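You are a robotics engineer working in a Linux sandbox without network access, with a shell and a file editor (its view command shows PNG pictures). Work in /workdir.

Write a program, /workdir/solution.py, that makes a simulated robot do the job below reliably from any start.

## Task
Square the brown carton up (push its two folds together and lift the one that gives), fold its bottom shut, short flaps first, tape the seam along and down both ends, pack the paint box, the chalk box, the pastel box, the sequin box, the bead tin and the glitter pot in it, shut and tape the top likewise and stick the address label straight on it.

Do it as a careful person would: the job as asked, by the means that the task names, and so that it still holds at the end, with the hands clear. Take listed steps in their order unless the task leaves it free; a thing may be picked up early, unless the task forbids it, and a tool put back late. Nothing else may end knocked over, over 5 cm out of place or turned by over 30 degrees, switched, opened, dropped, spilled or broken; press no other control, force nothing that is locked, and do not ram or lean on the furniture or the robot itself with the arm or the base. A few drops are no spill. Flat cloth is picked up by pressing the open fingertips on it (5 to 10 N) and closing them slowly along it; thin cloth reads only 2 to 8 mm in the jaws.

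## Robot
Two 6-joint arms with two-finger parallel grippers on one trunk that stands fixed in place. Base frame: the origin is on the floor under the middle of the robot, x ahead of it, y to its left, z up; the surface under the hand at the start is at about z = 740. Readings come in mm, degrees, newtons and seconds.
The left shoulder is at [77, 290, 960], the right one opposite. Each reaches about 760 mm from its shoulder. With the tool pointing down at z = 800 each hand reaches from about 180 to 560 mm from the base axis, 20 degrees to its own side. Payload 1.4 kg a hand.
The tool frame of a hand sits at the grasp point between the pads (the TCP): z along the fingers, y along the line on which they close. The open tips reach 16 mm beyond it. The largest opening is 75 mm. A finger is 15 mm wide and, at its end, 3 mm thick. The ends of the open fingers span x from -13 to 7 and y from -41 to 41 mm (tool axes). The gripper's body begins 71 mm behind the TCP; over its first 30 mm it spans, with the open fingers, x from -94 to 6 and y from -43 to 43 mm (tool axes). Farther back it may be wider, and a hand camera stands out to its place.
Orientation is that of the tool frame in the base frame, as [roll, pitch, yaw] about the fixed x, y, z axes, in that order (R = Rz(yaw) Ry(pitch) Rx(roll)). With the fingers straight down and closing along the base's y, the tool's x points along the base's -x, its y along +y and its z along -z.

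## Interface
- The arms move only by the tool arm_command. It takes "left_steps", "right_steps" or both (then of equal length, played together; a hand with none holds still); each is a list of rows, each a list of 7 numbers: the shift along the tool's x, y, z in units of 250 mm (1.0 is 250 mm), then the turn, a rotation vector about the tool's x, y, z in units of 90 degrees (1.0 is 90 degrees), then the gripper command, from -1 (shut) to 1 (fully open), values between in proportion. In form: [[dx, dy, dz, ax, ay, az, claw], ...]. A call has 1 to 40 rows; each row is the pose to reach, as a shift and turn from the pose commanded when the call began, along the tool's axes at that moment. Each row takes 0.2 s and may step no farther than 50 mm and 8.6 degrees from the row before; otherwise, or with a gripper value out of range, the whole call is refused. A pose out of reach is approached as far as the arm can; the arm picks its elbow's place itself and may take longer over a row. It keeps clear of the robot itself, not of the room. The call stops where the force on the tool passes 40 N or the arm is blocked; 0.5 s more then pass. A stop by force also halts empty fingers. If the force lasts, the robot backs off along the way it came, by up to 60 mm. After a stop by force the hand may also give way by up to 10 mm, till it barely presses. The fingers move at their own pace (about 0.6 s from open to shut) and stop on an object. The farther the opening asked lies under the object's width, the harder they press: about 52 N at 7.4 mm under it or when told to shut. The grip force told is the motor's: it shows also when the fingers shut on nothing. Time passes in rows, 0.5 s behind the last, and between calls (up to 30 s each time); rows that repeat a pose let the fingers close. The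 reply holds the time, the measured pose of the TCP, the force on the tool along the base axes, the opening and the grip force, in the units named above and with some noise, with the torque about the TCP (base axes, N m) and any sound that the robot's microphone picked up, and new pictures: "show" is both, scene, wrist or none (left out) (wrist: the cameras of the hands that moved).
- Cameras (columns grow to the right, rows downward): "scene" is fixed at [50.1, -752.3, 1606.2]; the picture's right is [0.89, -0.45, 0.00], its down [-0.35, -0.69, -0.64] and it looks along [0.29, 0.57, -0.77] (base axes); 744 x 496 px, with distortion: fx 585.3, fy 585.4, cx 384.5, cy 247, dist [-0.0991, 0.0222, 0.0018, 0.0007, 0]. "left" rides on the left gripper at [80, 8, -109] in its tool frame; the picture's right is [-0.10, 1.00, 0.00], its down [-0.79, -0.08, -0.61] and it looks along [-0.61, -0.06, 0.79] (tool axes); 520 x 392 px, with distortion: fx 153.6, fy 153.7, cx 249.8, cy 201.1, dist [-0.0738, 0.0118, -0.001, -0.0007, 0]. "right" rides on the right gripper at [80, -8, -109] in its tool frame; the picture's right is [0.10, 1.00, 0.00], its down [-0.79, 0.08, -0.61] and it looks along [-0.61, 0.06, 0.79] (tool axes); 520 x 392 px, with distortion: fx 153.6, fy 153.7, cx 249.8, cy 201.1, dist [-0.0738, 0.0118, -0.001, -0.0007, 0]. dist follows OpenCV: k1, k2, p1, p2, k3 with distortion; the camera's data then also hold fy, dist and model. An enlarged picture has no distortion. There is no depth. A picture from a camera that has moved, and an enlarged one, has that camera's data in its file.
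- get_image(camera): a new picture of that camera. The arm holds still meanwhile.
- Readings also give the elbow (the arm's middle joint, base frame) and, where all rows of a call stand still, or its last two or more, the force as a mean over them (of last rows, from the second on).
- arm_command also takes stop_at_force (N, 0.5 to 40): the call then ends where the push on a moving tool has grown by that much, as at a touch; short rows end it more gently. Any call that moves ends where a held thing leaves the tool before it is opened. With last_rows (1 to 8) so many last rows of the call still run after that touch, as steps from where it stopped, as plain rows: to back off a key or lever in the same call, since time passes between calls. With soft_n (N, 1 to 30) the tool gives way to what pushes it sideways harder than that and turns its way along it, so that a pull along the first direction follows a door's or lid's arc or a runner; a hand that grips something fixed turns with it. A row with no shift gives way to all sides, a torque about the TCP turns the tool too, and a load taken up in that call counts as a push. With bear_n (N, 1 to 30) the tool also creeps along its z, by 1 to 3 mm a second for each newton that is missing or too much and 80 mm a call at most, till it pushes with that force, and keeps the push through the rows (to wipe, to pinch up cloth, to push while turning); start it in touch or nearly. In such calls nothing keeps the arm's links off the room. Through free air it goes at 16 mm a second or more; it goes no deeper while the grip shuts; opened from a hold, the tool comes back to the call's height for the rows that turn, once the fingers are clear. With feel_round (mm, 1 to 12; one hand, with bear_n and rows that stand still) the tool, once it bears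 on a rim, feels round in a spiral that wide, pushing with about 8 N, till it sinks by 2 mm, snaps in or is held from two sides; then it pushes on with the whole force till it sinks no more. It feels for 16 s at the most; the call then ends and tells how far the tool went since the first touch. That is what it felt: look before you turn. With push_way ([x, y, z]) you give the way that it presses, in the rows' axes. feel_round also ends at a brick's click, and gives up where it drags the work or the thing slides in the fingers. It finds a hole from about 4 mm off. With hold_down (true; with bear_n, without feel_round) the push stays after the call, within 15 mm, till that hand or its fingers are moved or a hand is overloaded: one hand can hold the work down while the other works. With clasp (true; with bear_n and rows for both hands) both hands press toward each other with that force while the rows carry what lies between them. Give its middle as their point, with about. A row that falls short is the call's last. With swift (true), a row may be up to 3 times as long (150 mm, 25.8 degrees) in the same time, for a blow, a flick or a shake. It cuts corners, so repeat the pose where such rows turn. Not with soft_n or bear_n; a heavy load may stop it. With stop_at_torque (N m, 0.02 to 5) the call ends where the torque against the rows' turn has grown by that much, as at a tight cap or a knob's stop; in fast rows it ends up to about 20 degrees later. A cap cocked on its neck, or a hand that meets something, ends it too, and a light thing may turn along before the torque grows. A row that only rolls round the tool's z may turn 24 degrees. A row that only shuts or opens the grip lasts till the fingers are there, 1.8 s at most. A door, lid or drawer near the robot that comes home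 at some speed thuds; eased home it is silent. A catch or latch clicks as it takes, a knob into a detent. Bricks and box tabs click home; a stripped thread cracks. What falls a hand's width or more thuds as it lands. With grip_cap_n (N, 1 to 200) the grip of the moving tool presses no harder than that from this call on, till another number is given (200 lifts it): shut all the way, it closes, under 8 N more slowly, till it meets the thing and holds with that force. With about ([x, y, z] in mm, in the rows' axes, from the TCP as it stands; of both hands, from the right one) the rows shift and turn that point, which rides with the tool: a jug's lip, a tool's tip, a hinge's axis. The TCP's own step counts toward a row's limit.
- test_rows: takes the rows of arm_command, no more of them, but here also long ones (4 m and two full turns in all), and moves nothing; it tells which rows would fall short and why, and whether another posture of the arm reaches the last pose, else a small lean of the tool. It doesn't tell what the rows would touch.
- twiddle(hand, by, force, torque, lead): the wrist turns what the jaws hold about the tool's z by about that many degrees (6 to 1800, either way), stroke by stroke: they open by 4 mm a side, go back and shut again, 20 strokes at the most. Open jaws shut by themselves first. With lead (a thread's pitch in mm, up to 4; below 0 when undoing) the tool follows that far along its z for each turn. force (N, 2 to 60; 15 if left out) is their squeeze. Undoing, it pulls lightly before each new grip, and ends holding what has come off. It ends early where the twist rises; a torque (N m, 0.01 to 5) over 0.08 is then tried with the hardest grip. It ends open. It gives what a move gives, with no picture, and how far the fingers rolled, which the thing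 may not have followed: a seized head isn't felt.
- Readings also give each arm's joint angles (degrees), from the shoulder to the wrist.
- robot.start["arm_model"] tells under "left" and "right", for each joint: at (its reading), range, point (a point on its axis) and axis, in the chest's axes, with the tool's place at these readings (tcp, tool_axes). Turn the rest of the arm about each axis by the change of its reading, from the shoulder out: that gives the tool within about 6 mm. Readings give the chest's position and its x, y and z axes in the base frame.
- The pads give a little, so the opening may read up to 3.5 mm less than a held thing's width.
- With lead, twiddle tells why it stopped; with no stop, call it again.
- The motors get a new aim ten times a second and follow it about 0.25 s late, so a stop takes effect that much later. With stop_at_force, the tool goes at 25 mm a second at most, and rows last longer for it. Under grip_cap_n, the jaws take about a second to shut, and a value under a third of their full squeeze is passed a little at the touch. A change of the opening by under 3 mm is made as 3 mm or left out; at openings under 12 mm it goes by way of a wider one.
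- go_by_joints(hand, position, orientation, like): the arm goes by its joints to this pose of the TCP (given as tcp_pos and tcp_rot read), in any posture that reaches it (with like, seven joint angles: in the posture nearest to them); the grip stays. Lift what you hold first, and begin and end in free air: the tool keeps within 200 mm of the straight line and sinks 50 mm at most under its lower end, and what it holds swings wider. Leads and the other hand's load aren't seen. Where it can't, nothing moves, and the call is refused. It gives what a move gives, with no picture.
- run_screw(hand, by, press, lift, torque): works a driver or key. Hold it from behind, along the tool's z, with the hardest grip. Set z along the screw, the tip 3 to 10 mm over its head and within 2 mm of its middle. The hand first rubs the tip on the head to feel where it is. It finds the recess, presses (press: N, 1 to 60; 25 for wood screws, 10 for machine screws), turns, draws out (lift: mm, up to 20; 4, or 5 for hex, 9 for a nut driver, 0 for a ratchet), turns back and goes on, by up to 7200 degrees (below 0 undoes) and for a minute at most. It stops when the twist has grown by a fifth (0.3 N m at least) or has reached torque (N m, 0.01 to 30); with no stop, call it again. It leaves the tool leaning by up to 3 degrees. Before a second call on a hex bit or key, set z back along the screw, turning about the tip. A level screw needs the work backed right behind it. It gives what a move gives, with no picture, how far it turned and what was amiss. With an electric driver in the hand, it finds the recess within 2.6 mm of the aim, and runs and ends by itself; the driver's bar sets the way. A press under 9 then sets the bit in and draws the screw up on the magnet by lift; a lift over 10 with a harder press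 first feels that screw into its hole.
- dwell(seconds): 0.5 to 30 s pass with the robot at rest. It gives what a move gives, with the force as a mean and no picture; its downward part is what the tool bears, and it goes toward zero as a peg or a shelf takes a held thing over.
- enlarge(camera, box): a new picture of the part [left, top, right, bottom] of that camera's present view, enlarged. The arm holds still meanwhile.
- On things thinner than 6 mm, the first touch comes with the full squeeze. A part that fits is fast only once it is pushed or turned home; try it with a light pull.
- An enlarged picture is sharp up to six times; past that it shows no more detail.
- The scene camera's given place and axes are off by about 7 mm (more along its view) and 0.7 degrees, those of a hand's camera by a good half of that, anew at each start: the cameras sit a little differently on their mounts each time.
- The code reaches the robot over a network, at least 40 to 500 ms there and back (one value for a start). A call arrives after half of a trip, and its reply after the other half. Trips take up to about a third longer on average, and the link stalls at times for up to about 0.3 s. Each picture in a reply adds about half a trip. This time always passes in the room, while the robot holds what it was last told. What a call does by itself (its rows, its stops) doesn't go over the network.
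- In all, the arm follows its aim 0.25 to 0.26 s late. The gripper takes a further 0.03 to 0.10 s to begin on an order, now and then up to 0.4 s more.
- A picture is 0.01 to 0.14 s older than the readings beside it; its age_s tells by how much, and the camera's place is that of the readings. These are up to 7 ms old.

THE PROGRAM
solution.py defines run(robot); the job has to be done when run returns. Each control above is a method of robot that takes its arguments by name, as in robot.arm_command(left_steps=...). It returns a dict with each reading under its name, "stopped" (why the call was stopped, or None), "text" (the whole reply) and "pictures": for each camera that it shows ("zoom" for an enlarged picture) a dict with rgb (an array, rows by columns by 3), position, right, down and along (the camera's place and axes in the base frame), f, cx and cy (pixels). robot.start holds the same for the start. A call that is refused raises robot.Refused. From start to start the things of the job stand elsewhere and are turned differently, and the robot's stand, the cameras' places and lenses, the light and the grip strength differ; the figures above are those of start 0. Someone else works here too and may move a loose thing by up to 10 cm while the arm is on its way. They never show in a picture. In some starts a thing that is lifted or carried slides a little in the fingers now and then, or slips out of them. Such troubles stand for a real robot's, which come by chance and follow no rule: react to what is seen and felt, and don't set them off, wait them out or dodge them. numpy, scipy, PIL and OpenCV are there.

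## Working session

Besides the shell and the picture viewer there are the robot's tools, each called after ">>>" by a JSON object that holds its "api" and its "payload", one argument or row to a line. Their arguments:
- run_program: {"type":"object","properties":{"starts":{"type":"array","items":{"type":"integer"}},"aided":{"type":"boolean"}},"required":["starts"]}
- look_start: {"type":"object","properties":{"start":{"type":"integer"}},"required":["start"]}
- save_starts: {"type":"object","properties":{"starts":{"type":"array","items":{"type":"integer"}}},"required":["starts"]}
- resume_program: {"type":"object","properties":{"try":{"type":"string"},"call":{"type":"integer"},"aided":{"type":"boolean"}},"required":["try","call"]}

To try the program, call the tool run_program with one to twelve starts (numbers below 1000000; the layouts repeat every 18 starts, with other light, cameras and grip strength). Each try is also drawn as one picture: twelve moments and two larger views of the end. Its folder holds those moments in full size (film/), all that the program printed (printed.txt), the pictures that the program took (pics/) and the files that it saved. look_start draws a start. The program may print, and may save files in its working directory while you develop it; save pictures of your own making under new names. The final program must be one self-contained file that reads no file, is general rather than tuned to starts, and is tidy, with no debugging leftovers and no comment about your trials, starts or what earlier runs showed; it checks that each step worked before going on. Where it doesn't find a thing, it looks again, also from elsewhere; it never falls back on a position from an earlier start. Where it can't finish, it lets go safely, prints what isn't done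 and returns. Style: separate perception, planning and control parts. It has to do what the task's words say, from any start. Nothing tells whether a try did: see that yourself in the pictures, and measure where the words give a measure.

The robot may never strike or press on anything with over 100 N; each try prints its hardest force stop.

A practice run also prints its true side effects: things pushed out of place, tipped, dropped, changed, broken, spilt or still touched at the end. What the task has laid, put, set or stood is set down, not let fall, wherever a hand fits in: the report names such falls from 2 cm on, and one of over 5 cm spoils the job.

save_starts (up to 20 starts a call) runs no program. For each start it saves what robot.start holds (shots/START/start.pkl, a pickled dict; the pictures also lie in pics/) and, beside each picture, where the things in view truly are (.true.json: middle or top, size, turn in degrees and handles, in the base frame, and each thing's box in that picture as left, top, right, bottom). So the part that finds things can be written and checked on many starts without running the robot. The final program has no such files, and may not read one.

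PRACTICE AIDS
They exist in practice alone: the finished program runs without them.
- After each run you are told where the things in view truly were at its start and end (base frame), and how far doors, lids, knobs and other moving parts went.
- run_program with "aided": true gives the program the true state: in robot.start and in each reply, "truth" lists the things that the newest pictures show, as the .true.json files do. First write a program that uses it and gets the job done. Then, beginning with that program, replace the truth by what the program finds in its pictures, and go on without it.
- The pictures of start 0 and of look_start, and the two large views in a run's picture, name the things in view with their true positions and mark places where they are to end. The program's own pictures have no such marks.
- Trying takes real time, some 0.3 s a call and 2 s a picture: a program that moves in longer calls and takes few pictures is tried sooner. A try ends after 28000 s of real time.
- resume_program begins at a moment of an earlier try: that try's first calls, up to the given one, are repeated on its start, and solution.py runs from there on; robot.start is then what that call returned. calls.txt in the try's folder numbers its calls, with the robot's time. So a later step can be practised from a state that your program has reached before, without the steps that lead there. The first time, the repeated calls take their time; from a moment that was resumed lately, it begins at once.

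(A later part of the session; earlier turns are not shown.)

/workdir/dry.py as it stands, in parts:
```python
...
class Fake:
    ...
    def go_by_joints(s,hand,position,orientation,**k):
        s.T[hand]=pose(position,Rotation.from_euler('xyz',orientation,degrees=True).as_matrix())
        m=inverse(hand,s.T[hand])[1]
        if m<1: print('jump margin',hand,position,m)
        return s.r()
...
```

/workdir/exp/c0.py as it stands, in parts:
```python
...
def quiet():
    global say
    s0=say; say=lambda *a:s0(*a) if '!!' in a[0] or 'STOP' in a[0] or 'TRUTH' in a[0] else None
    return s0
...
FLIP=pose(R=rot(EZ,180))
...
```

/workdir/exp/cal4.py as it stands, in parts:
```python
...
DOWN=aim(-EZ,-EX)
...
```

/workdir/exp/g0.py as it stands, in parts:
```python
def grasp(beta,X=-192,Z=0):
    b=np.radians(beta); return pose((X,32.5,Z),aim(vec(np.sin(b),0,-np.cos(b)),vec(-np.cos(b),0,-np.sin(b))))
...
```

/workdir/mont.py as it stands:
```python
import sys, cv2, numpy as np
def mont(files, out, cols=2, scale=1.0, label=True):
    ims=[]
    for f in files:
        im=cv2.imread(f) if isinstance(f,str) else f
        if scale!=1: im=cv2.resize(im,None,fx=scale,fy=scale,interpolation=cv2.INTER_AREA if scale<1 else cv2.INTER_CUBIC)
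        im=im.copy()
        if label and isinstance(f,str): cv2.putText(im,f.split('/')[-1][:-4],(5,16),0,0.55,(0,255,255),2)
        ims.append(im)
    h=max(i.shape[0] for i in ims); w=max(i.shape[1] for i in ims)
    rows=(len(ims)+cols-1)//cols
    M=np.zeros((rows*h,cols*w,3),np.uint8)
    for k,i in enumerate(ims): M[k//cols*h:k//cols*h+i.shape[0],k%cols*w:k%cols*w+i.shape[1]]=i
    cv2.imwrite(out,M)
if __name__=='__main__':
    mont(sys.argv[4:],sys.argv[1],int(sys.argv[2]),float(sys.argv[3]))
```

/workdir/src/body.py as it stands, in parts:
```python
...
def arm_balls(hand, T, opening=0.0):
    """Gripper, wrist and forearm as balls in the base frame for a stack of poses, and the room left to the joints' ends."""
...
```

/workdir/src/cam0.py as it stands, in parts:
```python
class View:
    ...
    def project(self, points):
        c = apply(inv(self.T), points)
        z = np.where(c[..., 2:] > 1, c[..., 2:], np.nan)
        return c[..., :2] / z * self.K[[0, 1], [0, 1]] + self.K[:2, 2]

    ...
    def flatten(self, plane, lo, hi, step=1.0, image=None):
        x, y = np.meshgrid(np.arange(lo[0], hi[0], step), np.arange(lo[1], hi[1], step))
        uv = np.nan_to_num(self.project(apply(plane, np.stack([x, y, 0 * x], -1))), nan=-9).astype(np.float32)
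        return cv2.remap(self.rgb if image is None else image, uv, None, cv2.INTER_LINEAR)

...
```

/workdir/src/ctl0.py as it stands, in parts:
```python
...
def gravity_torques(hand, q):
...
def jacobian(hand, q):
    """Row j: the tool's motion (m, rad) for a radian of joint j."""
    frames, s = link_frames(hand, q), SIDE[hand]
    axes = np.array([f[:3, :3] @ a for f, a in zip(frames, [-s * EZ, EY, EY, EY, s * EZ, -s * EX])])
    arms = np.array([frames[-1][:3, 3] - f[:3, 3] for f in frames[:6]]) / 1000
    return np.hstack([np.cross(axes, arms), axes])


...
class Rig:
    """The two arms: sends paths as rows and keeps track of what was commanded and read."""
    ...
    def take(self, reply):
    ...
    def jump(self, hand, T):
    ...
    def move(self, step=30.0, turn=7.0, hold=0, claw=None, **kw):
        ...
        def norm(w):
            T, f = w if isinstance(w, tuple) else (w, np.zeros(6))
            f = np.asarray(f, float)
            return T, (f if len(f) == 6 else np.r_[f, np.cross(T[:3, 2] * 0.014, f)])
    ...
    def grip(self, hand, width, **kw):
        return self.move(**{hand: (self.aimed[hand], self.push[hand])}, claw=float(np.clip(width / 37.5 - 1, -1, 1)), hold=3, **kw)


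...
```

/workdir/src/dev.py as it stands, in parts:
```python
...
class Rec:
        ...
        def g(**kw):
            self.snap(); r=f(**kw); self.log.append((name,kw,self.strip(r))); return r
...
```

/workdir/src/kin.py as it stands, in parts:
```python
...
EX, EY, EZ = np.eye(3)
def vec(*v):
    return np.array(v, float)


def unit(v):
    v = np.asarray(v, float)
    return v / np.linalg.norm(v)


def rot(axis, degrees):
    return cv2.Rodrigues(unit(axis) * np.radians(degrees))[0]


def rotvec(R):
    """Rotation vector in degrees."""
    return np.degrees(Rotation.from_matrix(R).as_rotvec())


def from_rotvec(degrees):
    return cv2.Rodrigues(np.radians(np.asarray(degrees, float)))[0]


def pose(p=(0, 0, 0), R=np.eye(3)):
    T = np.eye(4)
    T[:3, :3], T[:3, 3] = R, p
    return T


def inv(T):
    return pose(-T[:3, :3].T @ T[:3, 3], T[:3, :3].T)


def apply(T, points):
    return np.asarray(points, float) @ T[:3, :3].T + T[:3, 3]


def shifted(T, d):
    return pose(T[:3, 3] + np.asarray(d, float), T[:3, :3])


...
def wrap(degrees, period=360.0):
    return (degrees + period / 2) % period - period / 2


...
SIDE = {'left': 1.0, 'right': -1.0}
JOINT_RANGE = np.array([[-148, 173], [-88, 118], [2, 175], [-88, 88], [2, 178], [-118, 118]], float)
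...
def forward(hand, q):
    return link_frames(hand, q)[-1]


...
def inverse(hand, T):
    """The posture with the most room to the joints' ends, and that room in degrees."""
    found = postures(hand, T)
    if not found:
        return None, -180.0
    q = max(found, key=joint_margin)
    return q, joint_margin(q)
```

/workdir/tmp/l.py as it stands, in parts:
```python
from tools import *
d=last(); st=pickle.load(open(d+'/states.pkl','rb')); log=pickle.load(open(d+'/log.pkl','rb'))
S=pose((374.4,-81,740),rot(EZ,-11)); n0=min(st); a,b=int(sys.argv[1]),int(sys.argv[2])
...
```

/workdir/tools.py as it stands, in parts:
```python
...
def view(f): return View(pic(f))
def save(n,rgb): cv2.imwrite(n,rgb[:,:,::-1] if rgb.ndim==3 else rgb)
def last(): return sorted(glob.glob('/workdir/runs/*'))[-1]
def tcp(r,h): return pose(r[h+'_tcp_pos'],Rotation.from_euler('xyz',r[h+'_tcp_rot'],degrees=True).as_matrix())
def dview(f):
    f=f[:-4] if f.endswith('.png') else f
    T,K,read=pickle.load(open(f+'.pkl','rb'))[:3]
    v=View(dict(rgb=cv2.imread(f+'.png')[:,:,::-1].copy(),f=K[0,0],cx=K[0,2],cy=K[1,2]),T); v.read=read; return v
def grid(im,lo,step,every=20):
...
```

```bash
cd /workdir && W=170 ./show 3 0.7
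```

```text
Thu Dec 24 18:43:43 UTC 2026
move 250 r [ 343. -263. 1057.] err [-0. -0. -0.] 0d F [ 1.2 -1.1 -3.6] o 21.8 
  roller [  -0.6 -147.3  136.5] F [ 1.4 -0.8 -3.6] ['red tape gun'] [318.0, -68.0, 876.0] 0
move 252 r [ 347. -246. 1057.] err [0. 2. 1.] 1d F [-2.4 -4.8 -5.1] o 21.8 
  roller [  -0.7 -133.1  136.2] F [-1.1 -5.2 -5.1] ['red tape gun'] [318.0, -67.0, 877.0] 0
move 255 r [ 353. -241. 1095.] err [ 6.  6. 13.] 5d F [-1.9 -3.3 -3.9] o 21.8 ['heard: rip']
  roller [   9.8 -117.3  175.5] F [-1.  -3.7 -3.9] ['red tape gun'] [321.0, -53.0, 889.0] 0
move 258 r [ 354. -240. 1126.] err [ 7.  7. 16.] 6d F [-1.4 -3.7 -6.1] o 21.8 
  roller [  15.7 -110.6  207.7] F [-0.4 -3.9 -6.1] ['red tape gun'] [321.0, -51.0, 890.0] 0
move 261 r [ 345. -228. 1100.] err [ -5.   8. -24.] 5d F [ 0.2 -1.6 -4.9] o 21.8 
  roller [ -25.1 -117.7  178.8] F [ 0.6 -1.5 -4.9] ['red tape gun'] [319.0, -54.0, 887.0] 0
move 264 r [ 347. -204. 1090.] err [-13.  -9. -33.] 10d F [-1.1 -7.4 -8.8] o 21.8 
  roller [ -30.7 -118.   167.5] F [ 0.8 -7.4 -8.8] ['red tape gun'] [319.0, -54.0, 887.0] 0
move 267 r [ 354. -178. 1089.] err [-17. -26. -35.] 16d F [-0.9 -2.9 -1.1] o 21.8 
  roller [ -30.1 -114.8  167.8] F [-0.2 -3.  -1.1] ['red tape gun'] [320.0, -52.0, 889.0] 0
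```

View /workdir/tmp/a.png

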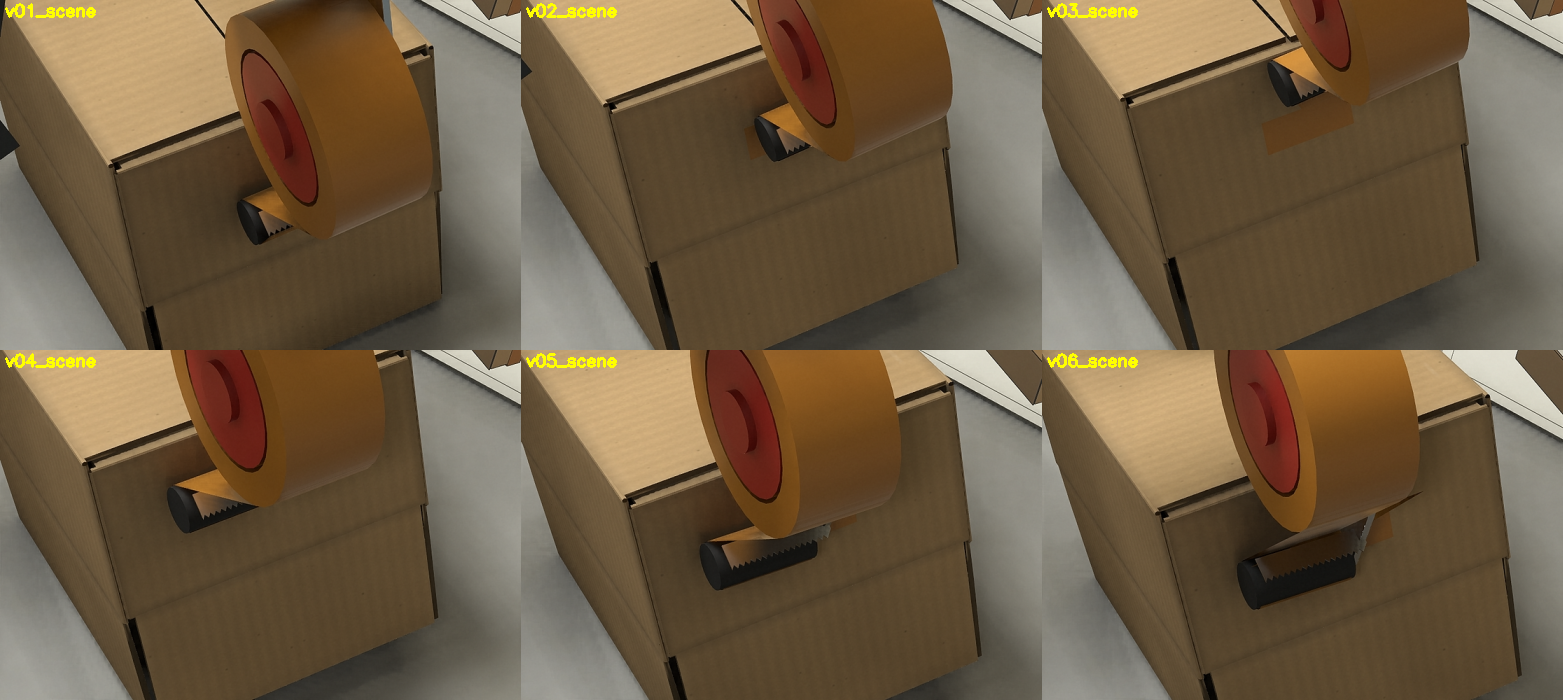

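```bash
cd /workdir && python3 - <<'EOF'
import cv2,numpy as np
d='runs/038_start4/'
ims=[cv2.resize(cv2.imread(d+'v0%d_scene.png'%k)[a:a+260,270:560],None,fx=2.2,fy=2.2,interpolation=cv2.INTER_CUBIC) for k,a in ((2,60),(3,10),(6,130))]
cv2.imwrite('tmp/a.png',np.clip(np.hstack(ims)*1.5,0,255).astype(np.uint8))
EOF
./py - <<'EOF'
from tools import *
log=pickle.load(open(last()+'/log.pkl','rb'))
print([l[2]['text'][-300:] for l in log if 'rip' in l[2].get('text','').replace('grip','')])
print([k for k in log[-2][2]['truth'] if 'gun' in k['name']], log[7][2].keys())
EOF
```

```text
[" -35.9, 0.0, 127.0, 22.6, 131.1, 21.3]\nright_elbow: [-56.1, -367.8, 1173.9]\nright joints allow a turn about the tool's z of: [90.0, -140.0]\nchest position: [0.0, -0.0, 960.2]\nchest axes: [[1.0, 0.0, 0.0002], [0.0, 1.0, 0.0001], [-0.0002, -0.0001, 1.0]]\nheard: rip\nstops so far: 1, the hardest at 40 N"]
[{'name': 'red tape gun', 'centre': [351.0, -207.0, 1057.0], 'size': [307.0, 125.0, 58.0], 'yaw': -123.0, 'tilt': 84, 'foot_top_z': [890.0, 1224.0], 'handles': [[370.0, -166.0, 1141.0]]}] dict_keys(['stopped', 'text', 'taken', 'truth', 'pictures'])
```

View /workdir/tmp/a.png

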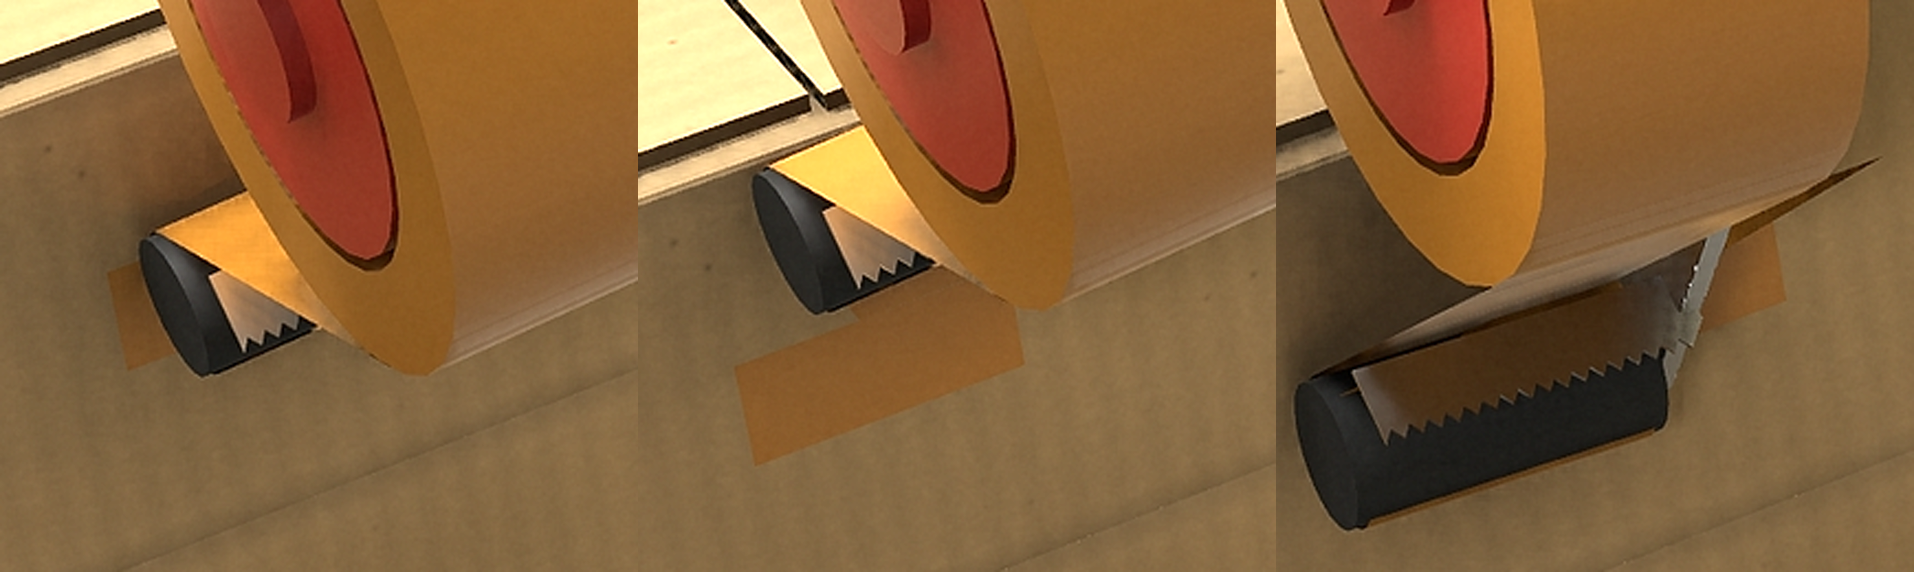

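```bash
cd /workdir
cat tmp/s2.py tmp/s3.py; cat exp/e3.py; grep -l "sheet\|look_pose" exp/*.py
```

```text
from tools import *
d='runs/004_start4'
log=pickle.load(open(d+'/log.pkl','rb'))
files=sorted(glob.glob(d+'/pics/*zoom.png'))
recs=[]; k=0; lastr=None
for name,kw,r in log:
    if name=='enlarge':
        recs.append((kw['camera'],files[k],lastr)); k+=1
    else: lastr=r
def sheetT(p): return pose((p[0],p[1],p[2]),rot(EZ,p[3])@rot(EY,p[4])@rot(EX,p[5]))@pose(R=np.array([[0,0,1],[-1,0,0],[0,-1,0.]]))
p0=[669.25,-158.59,741,2.45,28.98,0]
P=sheetT(p0); lo=np.array([-280,-370]); hi=np.array([280,70])
def gray(v,P): return cv2.cvtColor(v.flatten(P,lo,hi,1.0),cv2.COLOR_RGB2GRAY).astype(np.float32)
ref=cv2.GaussianBlur(gray(view(files[1]),P),(0,0),1.5)
cs=[(x,y) for x in range(-180,181,30) for y in range(-275,-20,28)]
def match(v,rad,half):
    g=cv2.GaussianBlur(gray(v,P),(0,0),1.0); out=[]
    for c in cs:
        x,y=np.array(c)-lo
        t=ref[y-half:y+half+1,x-half:x+half+1]
        if t.std()<12: continue
        w=g[y-half-rad:y+half+rad+1,x-half-rad:x+half+rad+1]
        m=cv2.matchTemplate(w,t,cv2.TM_CCOEFF_NORMED); _,s,_,(i,j)=cv2.minMaxLoc(m)
        if s<0.8 or not(0<i<2*rad and 0<j<2*rad): continue
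        dx=(m[j,i-1]-m[j,i+1])/(2*(m[j,i-1]-2*m[j,i]+m[j,i+1])); dy=(m[j-1,i]-m[j+1,i])/(2*(m[j-1,i]-2*m[j,i]+m[j+1,i]))
        out.append((*c,0,*v.project(apply(P,[c[0]+i+dx-rad,c[1]+j+dy-rad,0]))))
    return np.array(out)
data=[]
for h,f,r in recs:
    if h=='scene': continue
    v=view(f); T0=v.T.copy()
    for rad,half in [(55,30),(12,22),(5,22)]:
        m=match(v,rad,half)
        if len(m)<8: break
        m=m[np.isfinite(m).all(1)]
        Tb=v.T.copy()
        def res(x):
            v.T=Tb@pose(x[:3],from_rotvec(x[3:])); return np.r_[np.nan_to_num(v.project(apply(P,m[:,:3]))-m[:,3:],nan=99).ravel(),x[:3]*0.02]
        s=least_squares(res,np.zeros(6),loss='cauchy',f_scale=3 if rad>20 else .5); e=res(s.x)[:-3].reshape(-1,2)
    if len(m)<8: print(f[-12:],'fail'); continue
    ok=np.linalg.norm(e,axis=1)<1
    Tt=tcp(r,h); true=v.T@inv(T0)@Tt; D=inv(Tt)@true
    print(h[0],f[-12:-9],ok.sum(),len(ok),round(e[ok].std(),2),'tcp err',true[:3,3]-Tt[:3,3],'rot tool',rotvec(D[:3,:3]),'world',rotvec(true[:3,:3]@Tt[:3,:3].T))
    data.append((h,np.delete(r[h+'_joint angles'],2),Tt,T0,v.K,m[ok]))
pickle.dump(data,open('tmp/cal.pkl','wb'))
from tools import *
data=[d for d in pickle.load(open('tmp/cal.pkl','rb')) if len(d[5])>20]
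def sheetT(p): return pose((p[0],p[1],p[2]),rot(EZ,p[3])@rot(EY,p[4])@rot(EX,p[5]))@pose(R=np.array([[0,0,1],[-1,0,0],[0,-1,0.]]))
p0=np.array([669.25,-158.59,741,2.45,28.98,0])
AX=lambda h:[-SIDE[h]*EZ,EY,EY,EY,SIDE[h]*EZ,-SIDE[h]*EX]
def torque(h,q):
    F=link_frames(h,q); masses=[(1,(0,0,132),1.47),(2,(122,0,50),0.98),(3,(50,0,10),0.47),(4,(10,0,0),0.4),(5,(70,0,0),0.7)]
    t=np.zeros(6)
    for j in range(6):
        a=F[j][:3,:3]@AX(h)[j]
        for k,c,m in masses:
            if k>=j: t[j]+=a@np.cross(apply(F[k],c)-F[j][:3,3],(0,0,-9.81*m))/1000
    return t
tq=[torque(d[0],d[1]) for d in data]
def run(opts):
    names=[('sheet',6,30),('aff',3,0.03)]+[(h+n,k,s) for h in SIDE for n,k,s in [('off',6,3),('camp',3,4),('camr',3,.5)]]
    if 'k' in opts: names+=[(h+'k',6,.5) for h in SIDE]
    if 'b' in opts: names+=[(h+'b',6,.5) for h in SIDE]
    if 't' in opts: names+=[(h+'tr',3,3) for h in SIDE]
    if 's' in opts: names+=[(h+'s',6,.02) for h in SIDE]
    if 'base' in opts: names+=[(h+'base',6,2) for h in SIDE]
    sig=np.concatenate([[s]*k for n,k,s in names])
    def unpack(x):
        o={};i=0
        for n,k,s in names: o[n]=x[i:i+k]; i+=k
        return o
    def cam(o,i):
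        h,q,Tt,T0,K,m=data[i]
        dq=o[h+'off'].copy()
        if 'k' in opts: dq+=o[h+'k']*tq[i]
        if 'b' in opts: dq+=o[h+'b']*np.tanh(tq[i]/0.1)
        if 's' in opts: dq+=o[h+'s']*(q-[0,20,90,40,90,0])
        T=forward(h,q+dq)@inv(forward(h,q))@Tt
        if 'base' in opts:
            B=pose((60,300*SIDE[h],900)); T=B@pose(o[h+'base'][:3],from_rotvec(o[h+'base'][3:]))@inv(B)@T
        if 't' in opts: T=T@pose(R=from_rotvec(o[h+'tr']))
        return T,T@inv(Tt)@T0@pose(o[h+'camp'],from_rotvec(o[h+'camr']))
    def res(x,each=False):
        o=unpack(x); P=sheetT(p0+o['sheet']); out=[]
        for i,(h,q,Tt,T0,K,m) in enumerate(data):
            a=o['aff']; m3=m[:,:3]@np.array([[1+a[0],0,0],[a[2],1+a[1],0],[0,0,1]])
            c=apply(inv(cam(o,i)[1])@P,m3); out.append((c[:,:2]/c[:,2:]*K[0,0]+K[:2,2]-m[:,3:]).ravel())
        if each: return out
        return np.r_[np.concatenate(out)/2,x/sig]
    s=least_squares(res,np.zeros(len(sig)),x_scale=sig); o=unpack(s.x)
    e=res(s.x,True); print(opts,'rms',np.sqrt(np.mean(np.concatenate(e)**2)), np.array([np.sqrt(np.mean(k**2)) for k in e]).round(1))
    for k,v in o.items(): print('   ',k,v)
    return o,cam
for opts in [[],['k'],['k','t'],['k','b','t'],['k','b','t','s','base']]: o,cam=run(opts)
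for i,d in enumerate(data): print(d[0],cam(o,i)[0][:3,3]-d[2][:3,3],rotvec(d[2][:3,:3].T@cam(o,i)[0][:3,:3]),tq[i])
def experiment(robot):
    rig=Rig(robot)
    cam=vec(*SCENE['position'])
    p=vec(380,-380,930); u=unit(cam-p-(0,0,60))
    best=[]
    for nm,ax in [('side',1),('front',0)]:
        cands=[]
        for sg in (1,-1):
            for a in range(0,360,10):
                z=rot(u,a)@unit(np.cross(u,EZ))
                R=aim(z,sg*u) if ax==0 else aim(z,np.cross(sg*u,z))
                T=pose(p,R); q,m=inverse('right',T)
                if m>3 and z[2]<0: cands.append((z[0]-z[1]*0.5,T))
        T=max(cands,key=lambda c:c[0])[1]
        rig.jump('right',T); rig.look('scene',at=apply(T,(0,0,-110)),size=420,name=nm)
        rig.grip('right',0); rig.look('scene',at=apply(T,(0,0,-70)),size=300,name=nm); rig.grip('right',75)
    rig.jump('right',pose((380,-420,950),DOWN))
    roller=vec(555,-432,770)
    for eye in [(470,-420,980),(560,-330,900),(470,-560,900),(590,-440,930),(380,-470,960)]:
        best=None
        for off in [(0,0,0),(40,0,0),(-40,0,0),(0,40,0),(0,-40,0),(80,0,0),(0,80,0),(0,-80,0),(-80,0,0)]:
            for roll in range(-180,180,45):
                T,m=look_pose('right',vec(*eye),roller+off,roll)
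                s=SIDE['right']; C=T@pose((80,8*s,-109),aim(vec(-0.61,-0.06*s,0.79),vec(-0.1*s,1,0))); c=apply(inv(C),roller)
                if m>3 and T[2,3]>835 and c[1]/c[2]<-0.15: best=T
        if best is None: say('no',eye); continue
        rig.jump('right',best); rig.look('right',at=roller if eye[0]>400 else vec(450,-470,770),size=130 if eye[0]>400 else 380)
    rig.jump('right',pose((380,-420,950),DOWN))
    say(truth(rig,'red tape gun'), [k for k in robot.get_image(camera='right')['truth'] if 'gun' in k['name']])
    for h,p in [('right',(300,-380,790)),('right',(300,-560,790)),('left',(260,100,790))]:
        rig.move(**{h:pose(vec(*p)+(0,0,100),DOWN)},claw=-1); rig.move(**{h:pose(p,DOWN)})
        rig.move(**{h:pose(vec(*p)-(0,0,50),DOWN)},stop_at_force=6,step=4)
        rig.move(**{h:rig.aimed[h]},hold=2)
        rig.move(**{h:shifted(rig.aimed[h],(0,0,120))})
exp/e2.py
exp/e3.py
exp/e6.py
exp/e8.py
```

```bash
cd /workdir && ./py tmp/s3.py 2>&1 | grep -v "^ *[lr][a-z]*cam" | head -24 | cut -c1-170; cat > tmp/c1.py <<'EOF'
from tools import *
def sheetT(p): return pose((p[0],p[1],p[2]),rot(EZ,p[3])@rot(EY,p[4])@rot(EX,p[5]))@pose(R=np.array([[0,0,1],[-1,0,0],[0,-1,0.]]))
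P=sheetT([669.25,-158.59,741,2.45,28.98,0]); lo=np.array([-280,-370]); hi=np.array([280,70])
ref=view(sorted(glob.glob('runs/004_start4/pics/*zoom.png'))[1])
a=[grid(ref.flatten(P,lo,hi),lo,1,50)]+[grid(dview(f).flatten(P,lo,hi),lo,1,50) for f in ('runs/037_start4/v05_right','runs/037_start4/v06_left')]
save('tmp/a.png',np.hstack(a))
EOF
./py tmp/c1.py
```

```text
[] rms 0.49332993429925726 [0.8 0.8 0.4 0.4 0.7 0.7 0.6 0.3 0.4 0.4 0.5 0.3 0.4 0.7 0.6 0.4 0.6 0.2 0.4 0.5 0.5 0.5 0.3 0.4 0.4 0.3 0.6]
    sheet [-33.13 -16.86   1.39  -0.24   1.19  -0.38]
    aff [-0.02 -0.02  0.01]
    leftoff [ 0.04  0.79 -0.13  1.64  0.18  0.18]
    rightoff [-0.43  0.37  0.66  0.73 -0.67 -1.62]
['k'] rms 0.4441888820573605 [0.9 0.7 0.3 0.2 0.7 0.7 0.4 0.2 0.5 0.4 0.5 0.3 0.4 0.7 0.4 0.3 0.5 0.2 0.4 0.4 0.4 0.3 0.3 0.3 0.3 0.3 0.7]
    sheet [-38.07 -15.71   3.69  -0.18   1.24  -0.47]
    aff [-0.02 -0.02  0.01]
    leftoff [ 0.21 -0.68  1.03  1.4   0.13  0.38]
    rightoff [-0.22 -0.68  0.72  0.91 -0.67 -1.52]
    leftk [ 0.    0.05 -0.02  0.22  0.3   0.  ]
    rightk [-0.    0.05  0.1  -0.03  0.43  0.  ]
['k', 't'] rms 0.4437932440572029 [0.9 0.7 0.3 0.3 0.7 0.7 0.4 0.2 0.5 0.4 0.5 0.3 0.4 0.7 0.4 0.3 0.5 0.2 0.4 0.4 0.4 0.4 0.3 0.3 0.3 0.3 0.7]
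    sheet [-38.16 -15.52   3.72  -0.16   1.23  -0.47]
    aff [-0.02 -0.02  0.01]
    leftoff [ 0.2  -0.73  1.09  1.38  0.11  0.7 ]
    rightoff [-0.2  -0.68  0.71  0.91 -0.67 -1.68]
    leftk [ 0.    0.05 -0.02  0.23  0.3   0.  ]
    rightk [ 0.    0.05  0.1  -0.03  0.44  0.  ]
    lefttr [0.   0.42 0.32]
    righttr [0.52 0.16 0.14]
['k', 'b', 't'] rms 0.3654676909114208 [0.8 0.8 0.2 0.4 0.3 0.5 0.2 0.3 0.4 0.3 0.5 0.3 0.4 0.4 0.3 0.4 0.4 0.2 0.3 0.5 0.4 0.3 0.3 0.2 0.2 0.2 0.6]
    sheet [-37.73 -17.67   1.19  -0.34   1.4   -0.37]
    aff [-0.02 -0.02  0.01]
```

View /workdir/tmp/a.png

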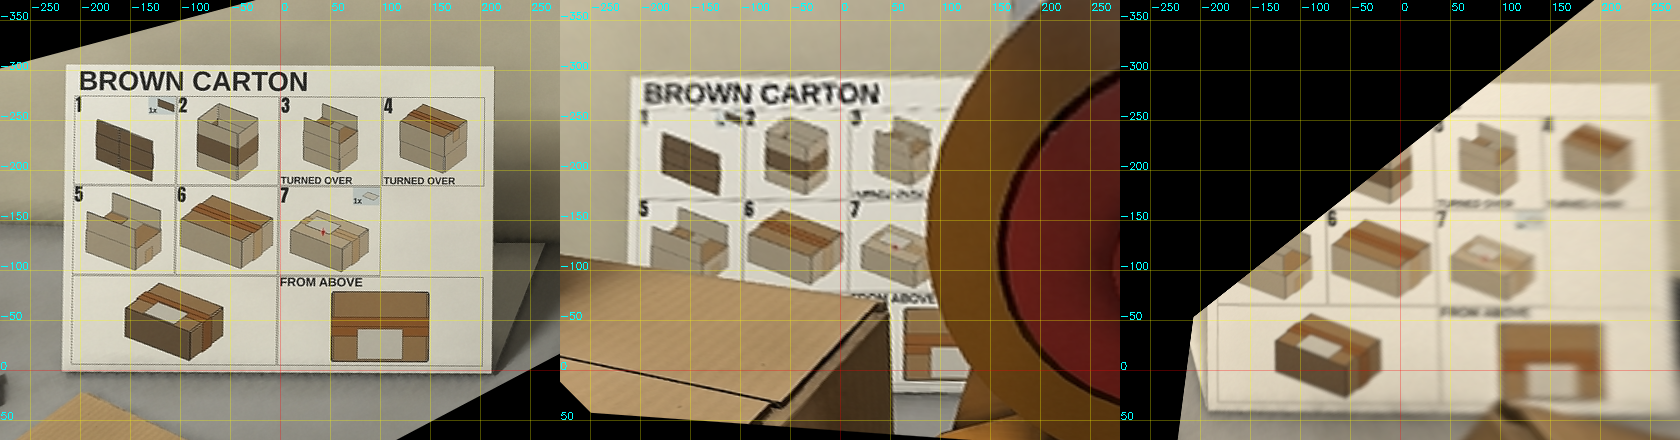

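```bash
cd /workdir && cat > tmp/c1.py <<'EOF'
from tools import *
def sheetT(p): return pose((p[0],p[1],p[2]),rot(EZ,p[3])@rot(EY,p[4])@rot(EX,p[5]))@pose(R=np.array([[0,0,1],[-1,0,0],[0,-1,0.]]))
p0=np.array([669.25,-158.59,741,2.45,28.98,0]); P0=sheetT(p0); lo=np.array([-280,-370]); hi=np.array([280,70])
ref=view(sorted(glob.glob('runs/004_start4/pics/*zoom.png'))[1]); A=np.eye(4); A[:2,:2]=[[.98,.01],[0,.98]]
P=sheetT(p0+[-37.73,-17.67,1.19,-0.34,1.4,-0.37])@A
g0=cv2.GaussianBlur(cv2.cvtColor(ref.flatten(P0,lo,hi),cv2.COLOR_RGB2GRAY).astype(np.float32),(0,0),2.5)
ims=[]
for f in sys.argv[1:]:
    v=dview(f); g=cv2.cvtColor(v.flatten(P,lo,hi),cv2.COLOR_RGB2GRAY).astype(np.float32); out=[]; half,rad=28,30
    for c in [(x,y) for x in range(-180,181,30) for y in range(-275,-20,28)]:
        x,y=np.array(c)-lo; t=g0[y-half:y+half+1,x-half:x+half+1]
        if t.std()<12: continue
        m=cv2.matchTemplate(g[y-half-rad:y+half+rad+1,x-half-rad:x+half+rad+1],t,cv2.TM_CCOEFF_NORMED); _,s,_,(i,j)=cv2.minMaxLoc(m)
        if s>0.85: out.append((*c,i-rad,j-rad))
    out=np.array(out); d=np.median(out[:,2:],0); c=out[:,:2].mean(0); a=unit(apply(P,(*c,0))-v.T[:3,3]); b=unit(apply(P,(*(c+d),0))-v.T[:3,3])
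    print(f,len(out),'shift',d,'sd',out[:,2:].std(0),'dist',np.linalg.norm(apply(P,(*c,0))-v.T[:3,3]).round(),'true-minus-model rot',np.degrees(np.cross(b,a)))
EOF
./py tmp/c1.py runs/037_start4/v05_right runs/037_start4/v06_left runs/036_start4/v05_right runs/036_start4/v06_left runs/032_start4/v05_right; ./py - <<'EOF'
from tools import *
for d in pickle.load(open('tmp/cal.pkl','rb')): print(d[0][0],d[1].round(),end='; ')
EOF
```

```text
runs/037_start4/v05_right 48 shift [2. 0.] sd [0.73 0.62] dist 553.0 true-minus-model rot [0.04 0.   0.19]
runs/037_start4/v06_left 83 shift [-7.  4.] sd [2.01 1.83] dist 438.0 true-minus-model rot [-0.66 -0.38 -0.3 ]
runs/036_start4/v05_right 11 shift [5. 8.] sd [0.39 1.15] dist 627.0 true-minus-model rot [ 0.08 -0.67  0.47]
runs/036_start4/v06_left 42 shift [-4.5  4. ] sd [1.82 0.9 ] dist 505.0 true-minus-model rot [-0.47 -0.33 -0.11]
runs/032_start4/v05_right 53 shift [ 1. -1.] sd [1.24 0.75] dist 604.0 true-minus-model rot [0.01 0.09 0.09]
r [-18.  46.  76.  68.  36. -15.]; r [11. 47. 73. 65. 35. 84.]; r [-20.  26. 140. -26.  17.  90.]; r [31. 14. 86. 67. 78. 73.]; r [ 22.  35.  74.  62. 110. -82.]; r [32. 37. 57. 66. 86. 79.]; r [ 58.  12. 110.  56. 130.  -9.]; r [ 54.  37.  71.  64. 152. -77.]; r [ 34. -18. 129.  37. 134. -52.]; r [ 42.   6.  94.  39.  86. 102.]; r [45. 19. 85. 43. 92. 98.]; r [ 48.  -9. 135.  11. 157. -87.]; r [ 41.  34.  75.  60. 113. -92.]; r [ 11.  15.  85.  59.  84. -87.]; r [ 54.  55.  72.  76. 151. -82.]; r [ -7.   6. 157. -40.  25.  94.]; l [ 29.  13.  90.  44.  99. -94.]; l [ 45.  57.  48.  57.  93. -81.]; l [ 56.  56.  75.  23. 151. -98.]; l [  17.  -20.  131.   17.   87. -102.]; l [ 36.  15. 133. -20.  64.  88.]; l [ 39.  26. 111.  -2.  99. -51.]; l [ 26.  -2. 139.  -8. 102. -67.]; l [ 35.  12. 110.  26.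  86.  26.]; l [  7. -50. 140.  35.  86. -99.]; l [ 44.  35. 118. -40. 119. -88.]; l [ -3.  46.  93.  65.  23. -22.]; l [ 35.   0. 120.  22.  75.  89.]; l [  22.    7.  110.   26.   91. -100.]; l [-11.  -6. 106.  73.  61. -41.]; l [50. 26. 64. 72. 88. 44.]; 
```

```bash
cd /workdir && cat > tmp/g2.py <<'EOF'
from tools import *
exec(open('exp/g0.py').read())
H0=grasp(20,-195,-2)@pose(R=rot(EZ,180)); H1=pickle.load(open('runs/037_start4/states.pkl','rb'))[249]['memo']['H']
print(H0[:3,3],H1[:3,3],rotvec(H1[:3,:3]@H0[:3,:3].T))
a=np.radians(np.arange(0,360,6)); ims=[]
for f in ('runs/032_start4/v03_right','runs/037_start4/v05_right'):
    v=dview(f); im=cv2.resize(v.rgb,None,fx=3,fy=3,interpolation=cv2.INTER_CUBIC)
    for H,c in((H0,(0,255,0)),(H1,(0,255,255))):
        P=v.read['right']@inv(H)
        for u in v.project(apply(P,np.c_[-106.5+54*np.cos(a),58.5+54*np.sin(a),24+0*a])): cv2.circle(im,tuple(((u+.5)*3).astype(int)),2,c,-1)
    ims.append(im[:760,300:1000])
save('tmp/a.png',np.hstack(ims))
EOF
./py tmp/g2.py; grep roller runs/032_start4/dev.txt
```

```text
[-195.    32.5   -2. ] [-180.8    34.95    8.11] [-0.1  -1.73 -0.64]
   roller [ 595.1 -469.1  881.7] alpha 154 tilt 1 vs read [-0.5 -4.7 -0.8] [] carton [236.0, -47.0, 876.0]
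   roller [ 290.7 -283.7  902. ] alpha 85 tilt 91 vs read [14.6  0.9 14.2] [] carton [236.0, -47.0, 876.0]
```

View /workdir/tmp/a.png

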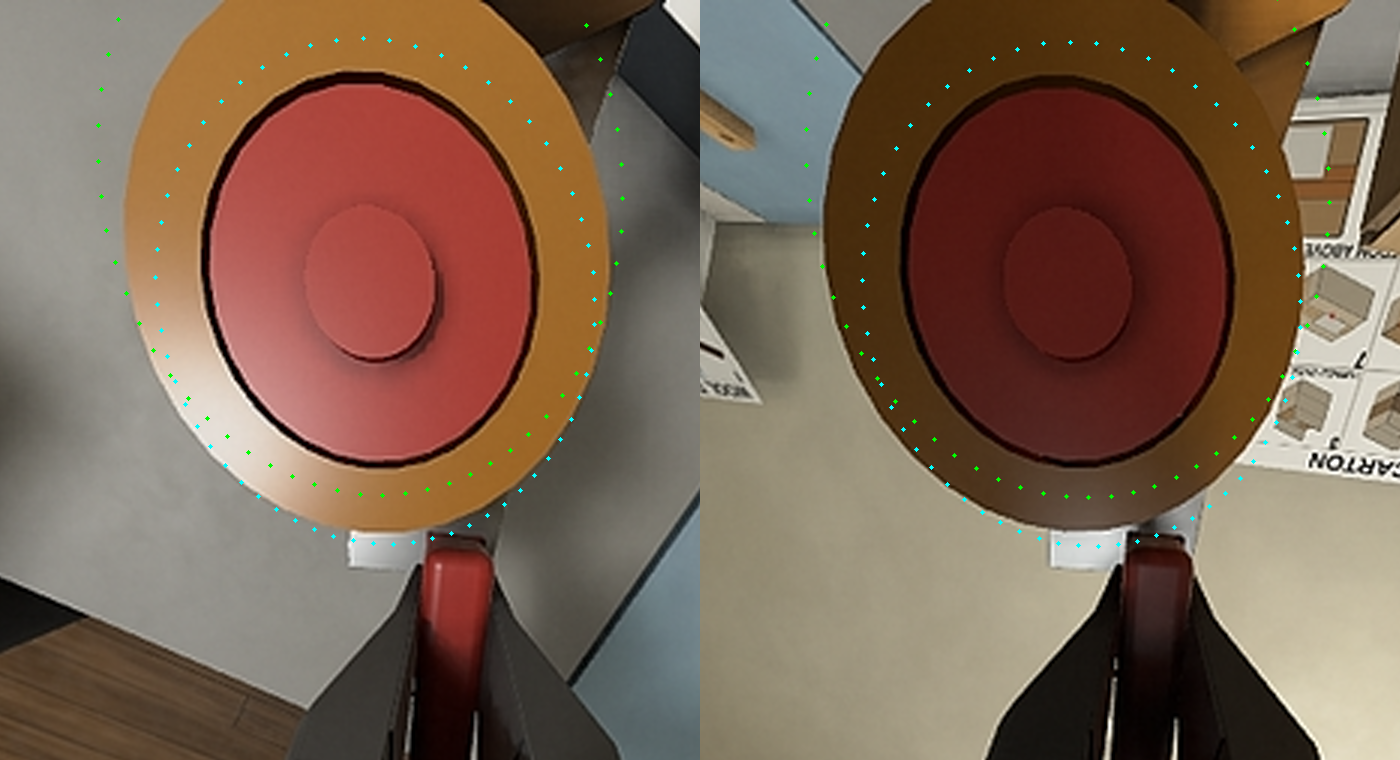

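```bash
cd /workdir && cat > exp/e20.py <<'EOF'
def experiment(robot):
    rig=Rig(robot); quiet(); rng=np.random.default_rng(1); t0={k['name']:k for k in robot.start['truth']}
    b=t0['paint box']; T=pose(vec(*b['centre'])+(0,0,5),rot(EZ,wrap(b['yaw'],180))@DOWN)
    if inverse('left',T)[1]<5: T=T@FLIP
    rig.move(left=[shifted(T,(0,0,100)),T],step=20,hold=2); rig.grip('left',0); rig.move(left=shifted(T,(0,0,200)))
    G=pose((446,-473,769),rot(EZ,23))@pose((141.5,-50.5,0)); H=grasp(0,-190,-2)
    rig.jump('right',shifted(G@H,(0,0,130))); rig.move(right=G@H,step=15,hold=2); rig.grip('right',0); rig.move(right=shifted(G@H,(0,0,200)))
    gunpts=apply(inv(H),[(0,0,0),(-106,110,0),(-106,10,0),(-295,32,0)]); data=[]
    for h in ('right','left'):
        s=SIDE[h]; q0=rig.q[h].copy(); n=0
        def ok(q):
            T=forward(h,q); c,r,m=arm_balls(h,T,40); P=np.vstack([c[:-3],apply(T,gunpts if h=='right' else [(0,0,30)])])
            q2=inverse(h,T)[0]
            return m>4 and q2 is not None and abs(q2-q).max()<1 and P[:,2].min()>830 and P[:,0].min()>170 and (P[:,0]-0.5*(P[:,2]-740)).max()<560 and (s*P[:,1]).min()>-30 and (s*P[:,1]).max()<700
        for k in range(20000):
            q=np.clip(q0+rng.normal(0,1,6)*vec(15,25,30,35,35,45),JOINT_RANGE[:,0],JOINT_RANGE[:,1])
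            if not all(ok(q0+(q-q0)*u) for u in (1,.75,.5,.25)): continue
            C=forward(h,q)
            try: r=robot.go_by_joints(hand=h,position=C[:3,3].tolist(),orientation=Rotation.from_matrix(C[:3,:3]).as_euler('xyz',degrees=True).tolist())
            except robot.Refused: continue
            rig.take(r)
            if 'truth' not in r and 0: break
            t={k['name']:k for k in robot.get_image(camera=h).get('truth',[])}.get('red tape gun' if h=='right' else 'paint box')
            data.append((h,rig.q[h].copy(),rig.raw[h].copy(),q,t,rig.force[h],rig.opening[h])); q0=q; n+=1
            if n>=45 or r['stopped']: break
        rig.jump(h,pose((300,s*480,1000),DOWN))
    pickle.dump(data,open('data.pkl','wb'))
EOF
./b exp/g0.py exp/c0.py exp/e20.py
```

```text
EXC ceback (most recent call last):
  File "solution.py", line 405, in run
    try: experiment(robot)
         ~~~~~~~~~~^^^^^^^
  File "solution.py", line 553, in experiment
    rig=Rig(robot); quiet(); rng=np.random.default_rng(1); t0={k['name']:k for k in robot.start['truth']}
                                                                                    ~~~~~~~~~~~^^^^^^^^^
KeyError: 'truth'

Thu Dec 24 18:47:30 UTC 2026
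```

>>> {"api": "run_program", "payload": {
  "starts": [4],
  "aided": true
}}

```text
start 4: the program ran to its end; ended at 148 s after 199 calls; force stops 0; side effects: order gun is still touched; order paints is still touched; picture: runs/039_start4/film.png
truly, at the start (base frame, mm): brown carton middle [441.0, -61.0, 742.0], turned -110.0 degrees; paint box middle [465.0, 187.0, 754.0], turned 158.0 degrees; brown carton inside top [400.0, -45.0, 828.0], turned -110.0 degrees; chalk box middle [345.0, 187.0, 751.0], turned -102.0 degrees; pastel box middle [447.0, 299.0, 750.0], turned -51.0 degrees; sequin box middle [589.0, 113.0, 752.0], turned 129.0 degrees; bead tin middle [569.0, 216.0, 752.0], turned -116.0 degrees; glitter pot middle [677.0, 190.0, 756.0], turned 167.0 degrees; address label middle [681.0, -525.0, 815.0], turned -95.0 degrees; wooden gift tray middle [350.0, 480.0, 755.0], turned -90.0 degrees; round tape measure middle [394.0, 658.0, 752.0], turned 90.0 degrees; brown carton back bottom flap middle [294.0, -187.0, 752.0], turned to 0.0 degrees (shut 90.0, open 0.0); ribbon roll middle [220.0, 658.0, 753.0], turned 90.0 degrees; needle case middle [451.0, 658.0, 763.0], turned 90.0 degrees; brown carton right bottom flap middle [285.0, -221.0, 745.0], turned to -0.0 degrees (shut 90.0, open 0.0); brown carton back wall middle [382.0, -220.0, 752.0], turned to 178.0 degrees (shut 90.0, open 0.0)
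truly, at the end (base frame, mm): paint box middle [364.0, 520.0, 1406.0], turned -8.0 degrees; brown carton inside top [400.0, -45.0, 828.0], turned -110.0 degrees; chalk box middle [345.0, 187.0, 751.0], turned -102.0 degrees; pastel box middle [447.0, 299.0, 750.0], turned -51.0 degrees; sequin box middle [589.0, 113.0, 752.0], turned 129.0 degrees; bead tin middle [569.0, 216.0, 752.0], turned -116.0 degrees; glitter pot middle [677.0, 190.0, 756.0], turned 167.0 degrees; address label middle [681.0, -525.0, 815.0], turned -95.0 degrees; red tape gun middle [341.0, -463.0, 972.0], turned 0.0 degrees; brown carton right wall middle [369.0, -253.0, 745.0], turned to 2.0 degrees (shut 90.0, open 0.0); brown carton right bottom flap middle [285.0, -221.0, 745.0], turned to -0.0 degrees (shut 90.0, open 0.0); brown carton back wall middle [382.0, -220.0, 752.0], turned to 178.0 degrees (shut 90.0, open 0.0); brown carton back top flap middle [470.0, -253.0, 752.0], turned to 0.0 degrees (shut 90.0, open 0.0); brown carton back bottom flap middle [294.0, -187.0, 752.0], turned to 0.0 degrees (shut 90.0, open 0.0)
truly, parts that move: brown carton back bottom flap turns from 90 (shut) to 0 (open) degrees: 0 at the start, 0 to 0 on the way, 0 at the end; brown carton right bottom flap turns from 90 (shut) to 0 (open) degrees: -0 at the start, -0 to -0 on the way, -0 at the end; brown carton back wall turns from 90 (shut) to 0 (open) degrees: 178 at the start, 178 to 178 on the way, 178 at the end; brown carton left bottom flap turns from 90 (shut) to 0 (open) degrees: 0 at the start, 0 to 0 on the way, 0 at the end; brown carton left wall turns from 90 (shut) to 0 (open) degrees: 2 at the start, 2 to 2 on the way, 2 at the end; brown carton front bottom flap turns from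 90 (shut) to 0 (open) degrees: 0 at the start, 0 to 0 on the way, 0 at the end; brown carton left top flap turns from 90 (shut) to 0 (open) degrees: 0 at the start, 0 to 0 on the way, 0 at the end; brown carton right wall turns from 90 (shut) to 0 (open) degrees: 2 at the start, 2 to 2 on the way, 2 at the end
EXC ^^^^^^^^^^^^^^^^^
  File "solution.py", line 399, in g
    self.snap(); r=f(**kw); self.log.append((name,kw,self.strip(r))); return r
                   ~^^^^^^
           ~~~~~~~~~~~~^^
Refused: it found no way there; nothing moved
```

```bash
cd /workdir && cat > tmp/m1.py <<'EOF'
from tools import *
exec(open('src/ctl0.py').read().split('class ArmModel')[0])
def load(run):
    log=pickle.load(open(run+'/log.pkl','rb')); D={'left':[],'right':[]}
    for (n0,k0,r0),(n1,k1,r1) in zip(log,log[1:]):
        if n0=='go_by_joints' and n1=='get_image':
            h=k0['hand']; t={k['name']:k for k in r1['truth']}.get('red tape gun' if h=='right' else 'paint box')
            if t: D[h].append((np.delete(r0[h+'_joint angles'],2),tcp(r0,h),t,r0[h+'_opening']))
    return D
def fit(h,d,opts,show=True):
    q=np.array([x[0] for x in d]); W=3.7 if h=='right' else 1.0; com=vec(-80,10,0) if h=='right' else np.zeros(3)
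    tq=np.array([gravity_torques(h,x[0])+jacobian(h,x[0])@np.r_[0,0,-W,np.cross(x[1][:3,:3]@com/1000,(0,0,-W))] for x in d])
    obs=np.array([[x[2]['centre']]+(x[2]['handles'][:1] if h=='right' else []) for x in d]); npt=obs.shape[1]
    names=[('pts',3*npt,100),('off',6,3)]+[(n,6,s) for n,s in (('k',.5),('b',.5),('g',.02),('sin',1),('cos',1),('sin2',1),('cos2',1)) if n in opts]+([('base',6,3)] if 'base' in opts else [])
    sig=np.concatenate([[s]*k for n,k,s in names])
    def un(x):
        o={};i=0
        for n,k,s in names: o[n]=x[i:i+k]; i+=k
        return o
    def res(x):
        o=un(x); z=np.zeros(6); r=np.radians(q); g=lambda n:o.get(n,z)
        dq=o['off']+g('k')*tq+g('b')*np.tanh(tq/0.1)+g('g')*(q-[0,20,90,40,90,0])+g('sin')*np.sin(r)+g('cos')*np.cos(r)+g('sin2')*np.sin(2*r)+g('cos2')*np.cos(2*r)
        B=pose((60,300*SIDE[h],900)); B=B@pose(g('base')[:3],from_rotvec(g('base')[3:]))@inv(B)
        p=np.array([apply(B@forward(h,a+b)@inv(forward(h,a))@x_[1],o['pts'].reshape(-1,3)) for a,b,x_ in zip(q,dq,d)])
        return np.r_[(p-obs).ravel()/0.6,x/sig]
    s=least_squares(res,np.zeros(len(sig)),x_scale=sig,loss='soft_l1',f_scale=2); e=s.fun[:obs.size]*.6
    print(h,len(d),opts,'rms %.2f max %.1f'%(np.sqrt(np.mean(e**2)),abs(e).max()))
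    if show:
        for k,v in un(s.x).items(): print('    ',k,v)
    return e.reshape(obs.shape),q,tq
if __name__=='__main__':
    D=load(last())
    for h in D:
        for opts in ([],['k'],['b'],['k','b','g'],['k','b','sin','cos'],['k','b','base']): fit(h,D[h],opts,False)
        e,q,tq=fit(h,D[h],['k','b']); print(q.min(0),q.max(0),tq.min(0),tq.max(0))
EOF
./py tmp/m1.py
```

```text
left 45 [] rms 2.53 max 12.1
left 45 ['k'] rms 2.35 max 10.3
left 45 ['b'] rms 2.46 max 11.9
left 45 ['k', 'b', 'g'] rms 2.27 max 10.5
left 45 ['k', 'b', 'sin', 'cos'] rms 2.23 max 11.1
left 45 ['k', 'b', 'base'] rms 1.93 max 11.3
left 45 ['k', 'b'] rms 2.35 max 10.3
     pts [12.97 -1.8   9.74]
     off [-0.04  1.6  -1.79  1.04  0.38 -0.46]
     k [ 0.   -0.04  0.05  0.8   0.52  0.05]
     b [-0.    0.04 -0.05 -0.2   0.23  0.64]
[ -40.   -13.6   29.5  -79.     7.7 -107.3] [ 40.   51.9 162.6  74.8 173.4  95.8] [ 0.    2.99  2.96 -0.19 -0.57 -0.04] [ 0.   13.84  7.05  1.74  0.58  0.04]
right 45 [] rms 3.57 max 17.1
right 45 ['k'] rms 3.41 max 15.7
right 45 ['b'] rms 3.56 max 17.2
right 45 ['k', 'b', 'g'] rms 3.39 max 16.8
right 45 ['k', 'b', 'sin', 'cos'] rms 3.11 max 14.3
right 45 ['k', 'b', 'base'] rms 3.33 max 16.3
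right 45 ['k', 'b'] rms 3.36 max 15.9
     pts [-46.59  16.43  18.39  46.97  -0.31  13.11]
     off [-0.28  0.94 -1.16  1.65 -1.65 -2.01]
     k [0.   0.01 0.06 0.63 0.48 0.04]
     b [-0.    0.03 -0.03 -1.14 -0.23  0.28]
[ -27.1  -16.2   24.5  -81.5   57.9 -114. ] [ 25.6  53.2 145.7  76.5 176.1 104.6] [ 0.    3.92  4.55 -0.34 -0.64 -0.14] [ 0.   15.06  8.48  2.41  1.04  0.13]
```

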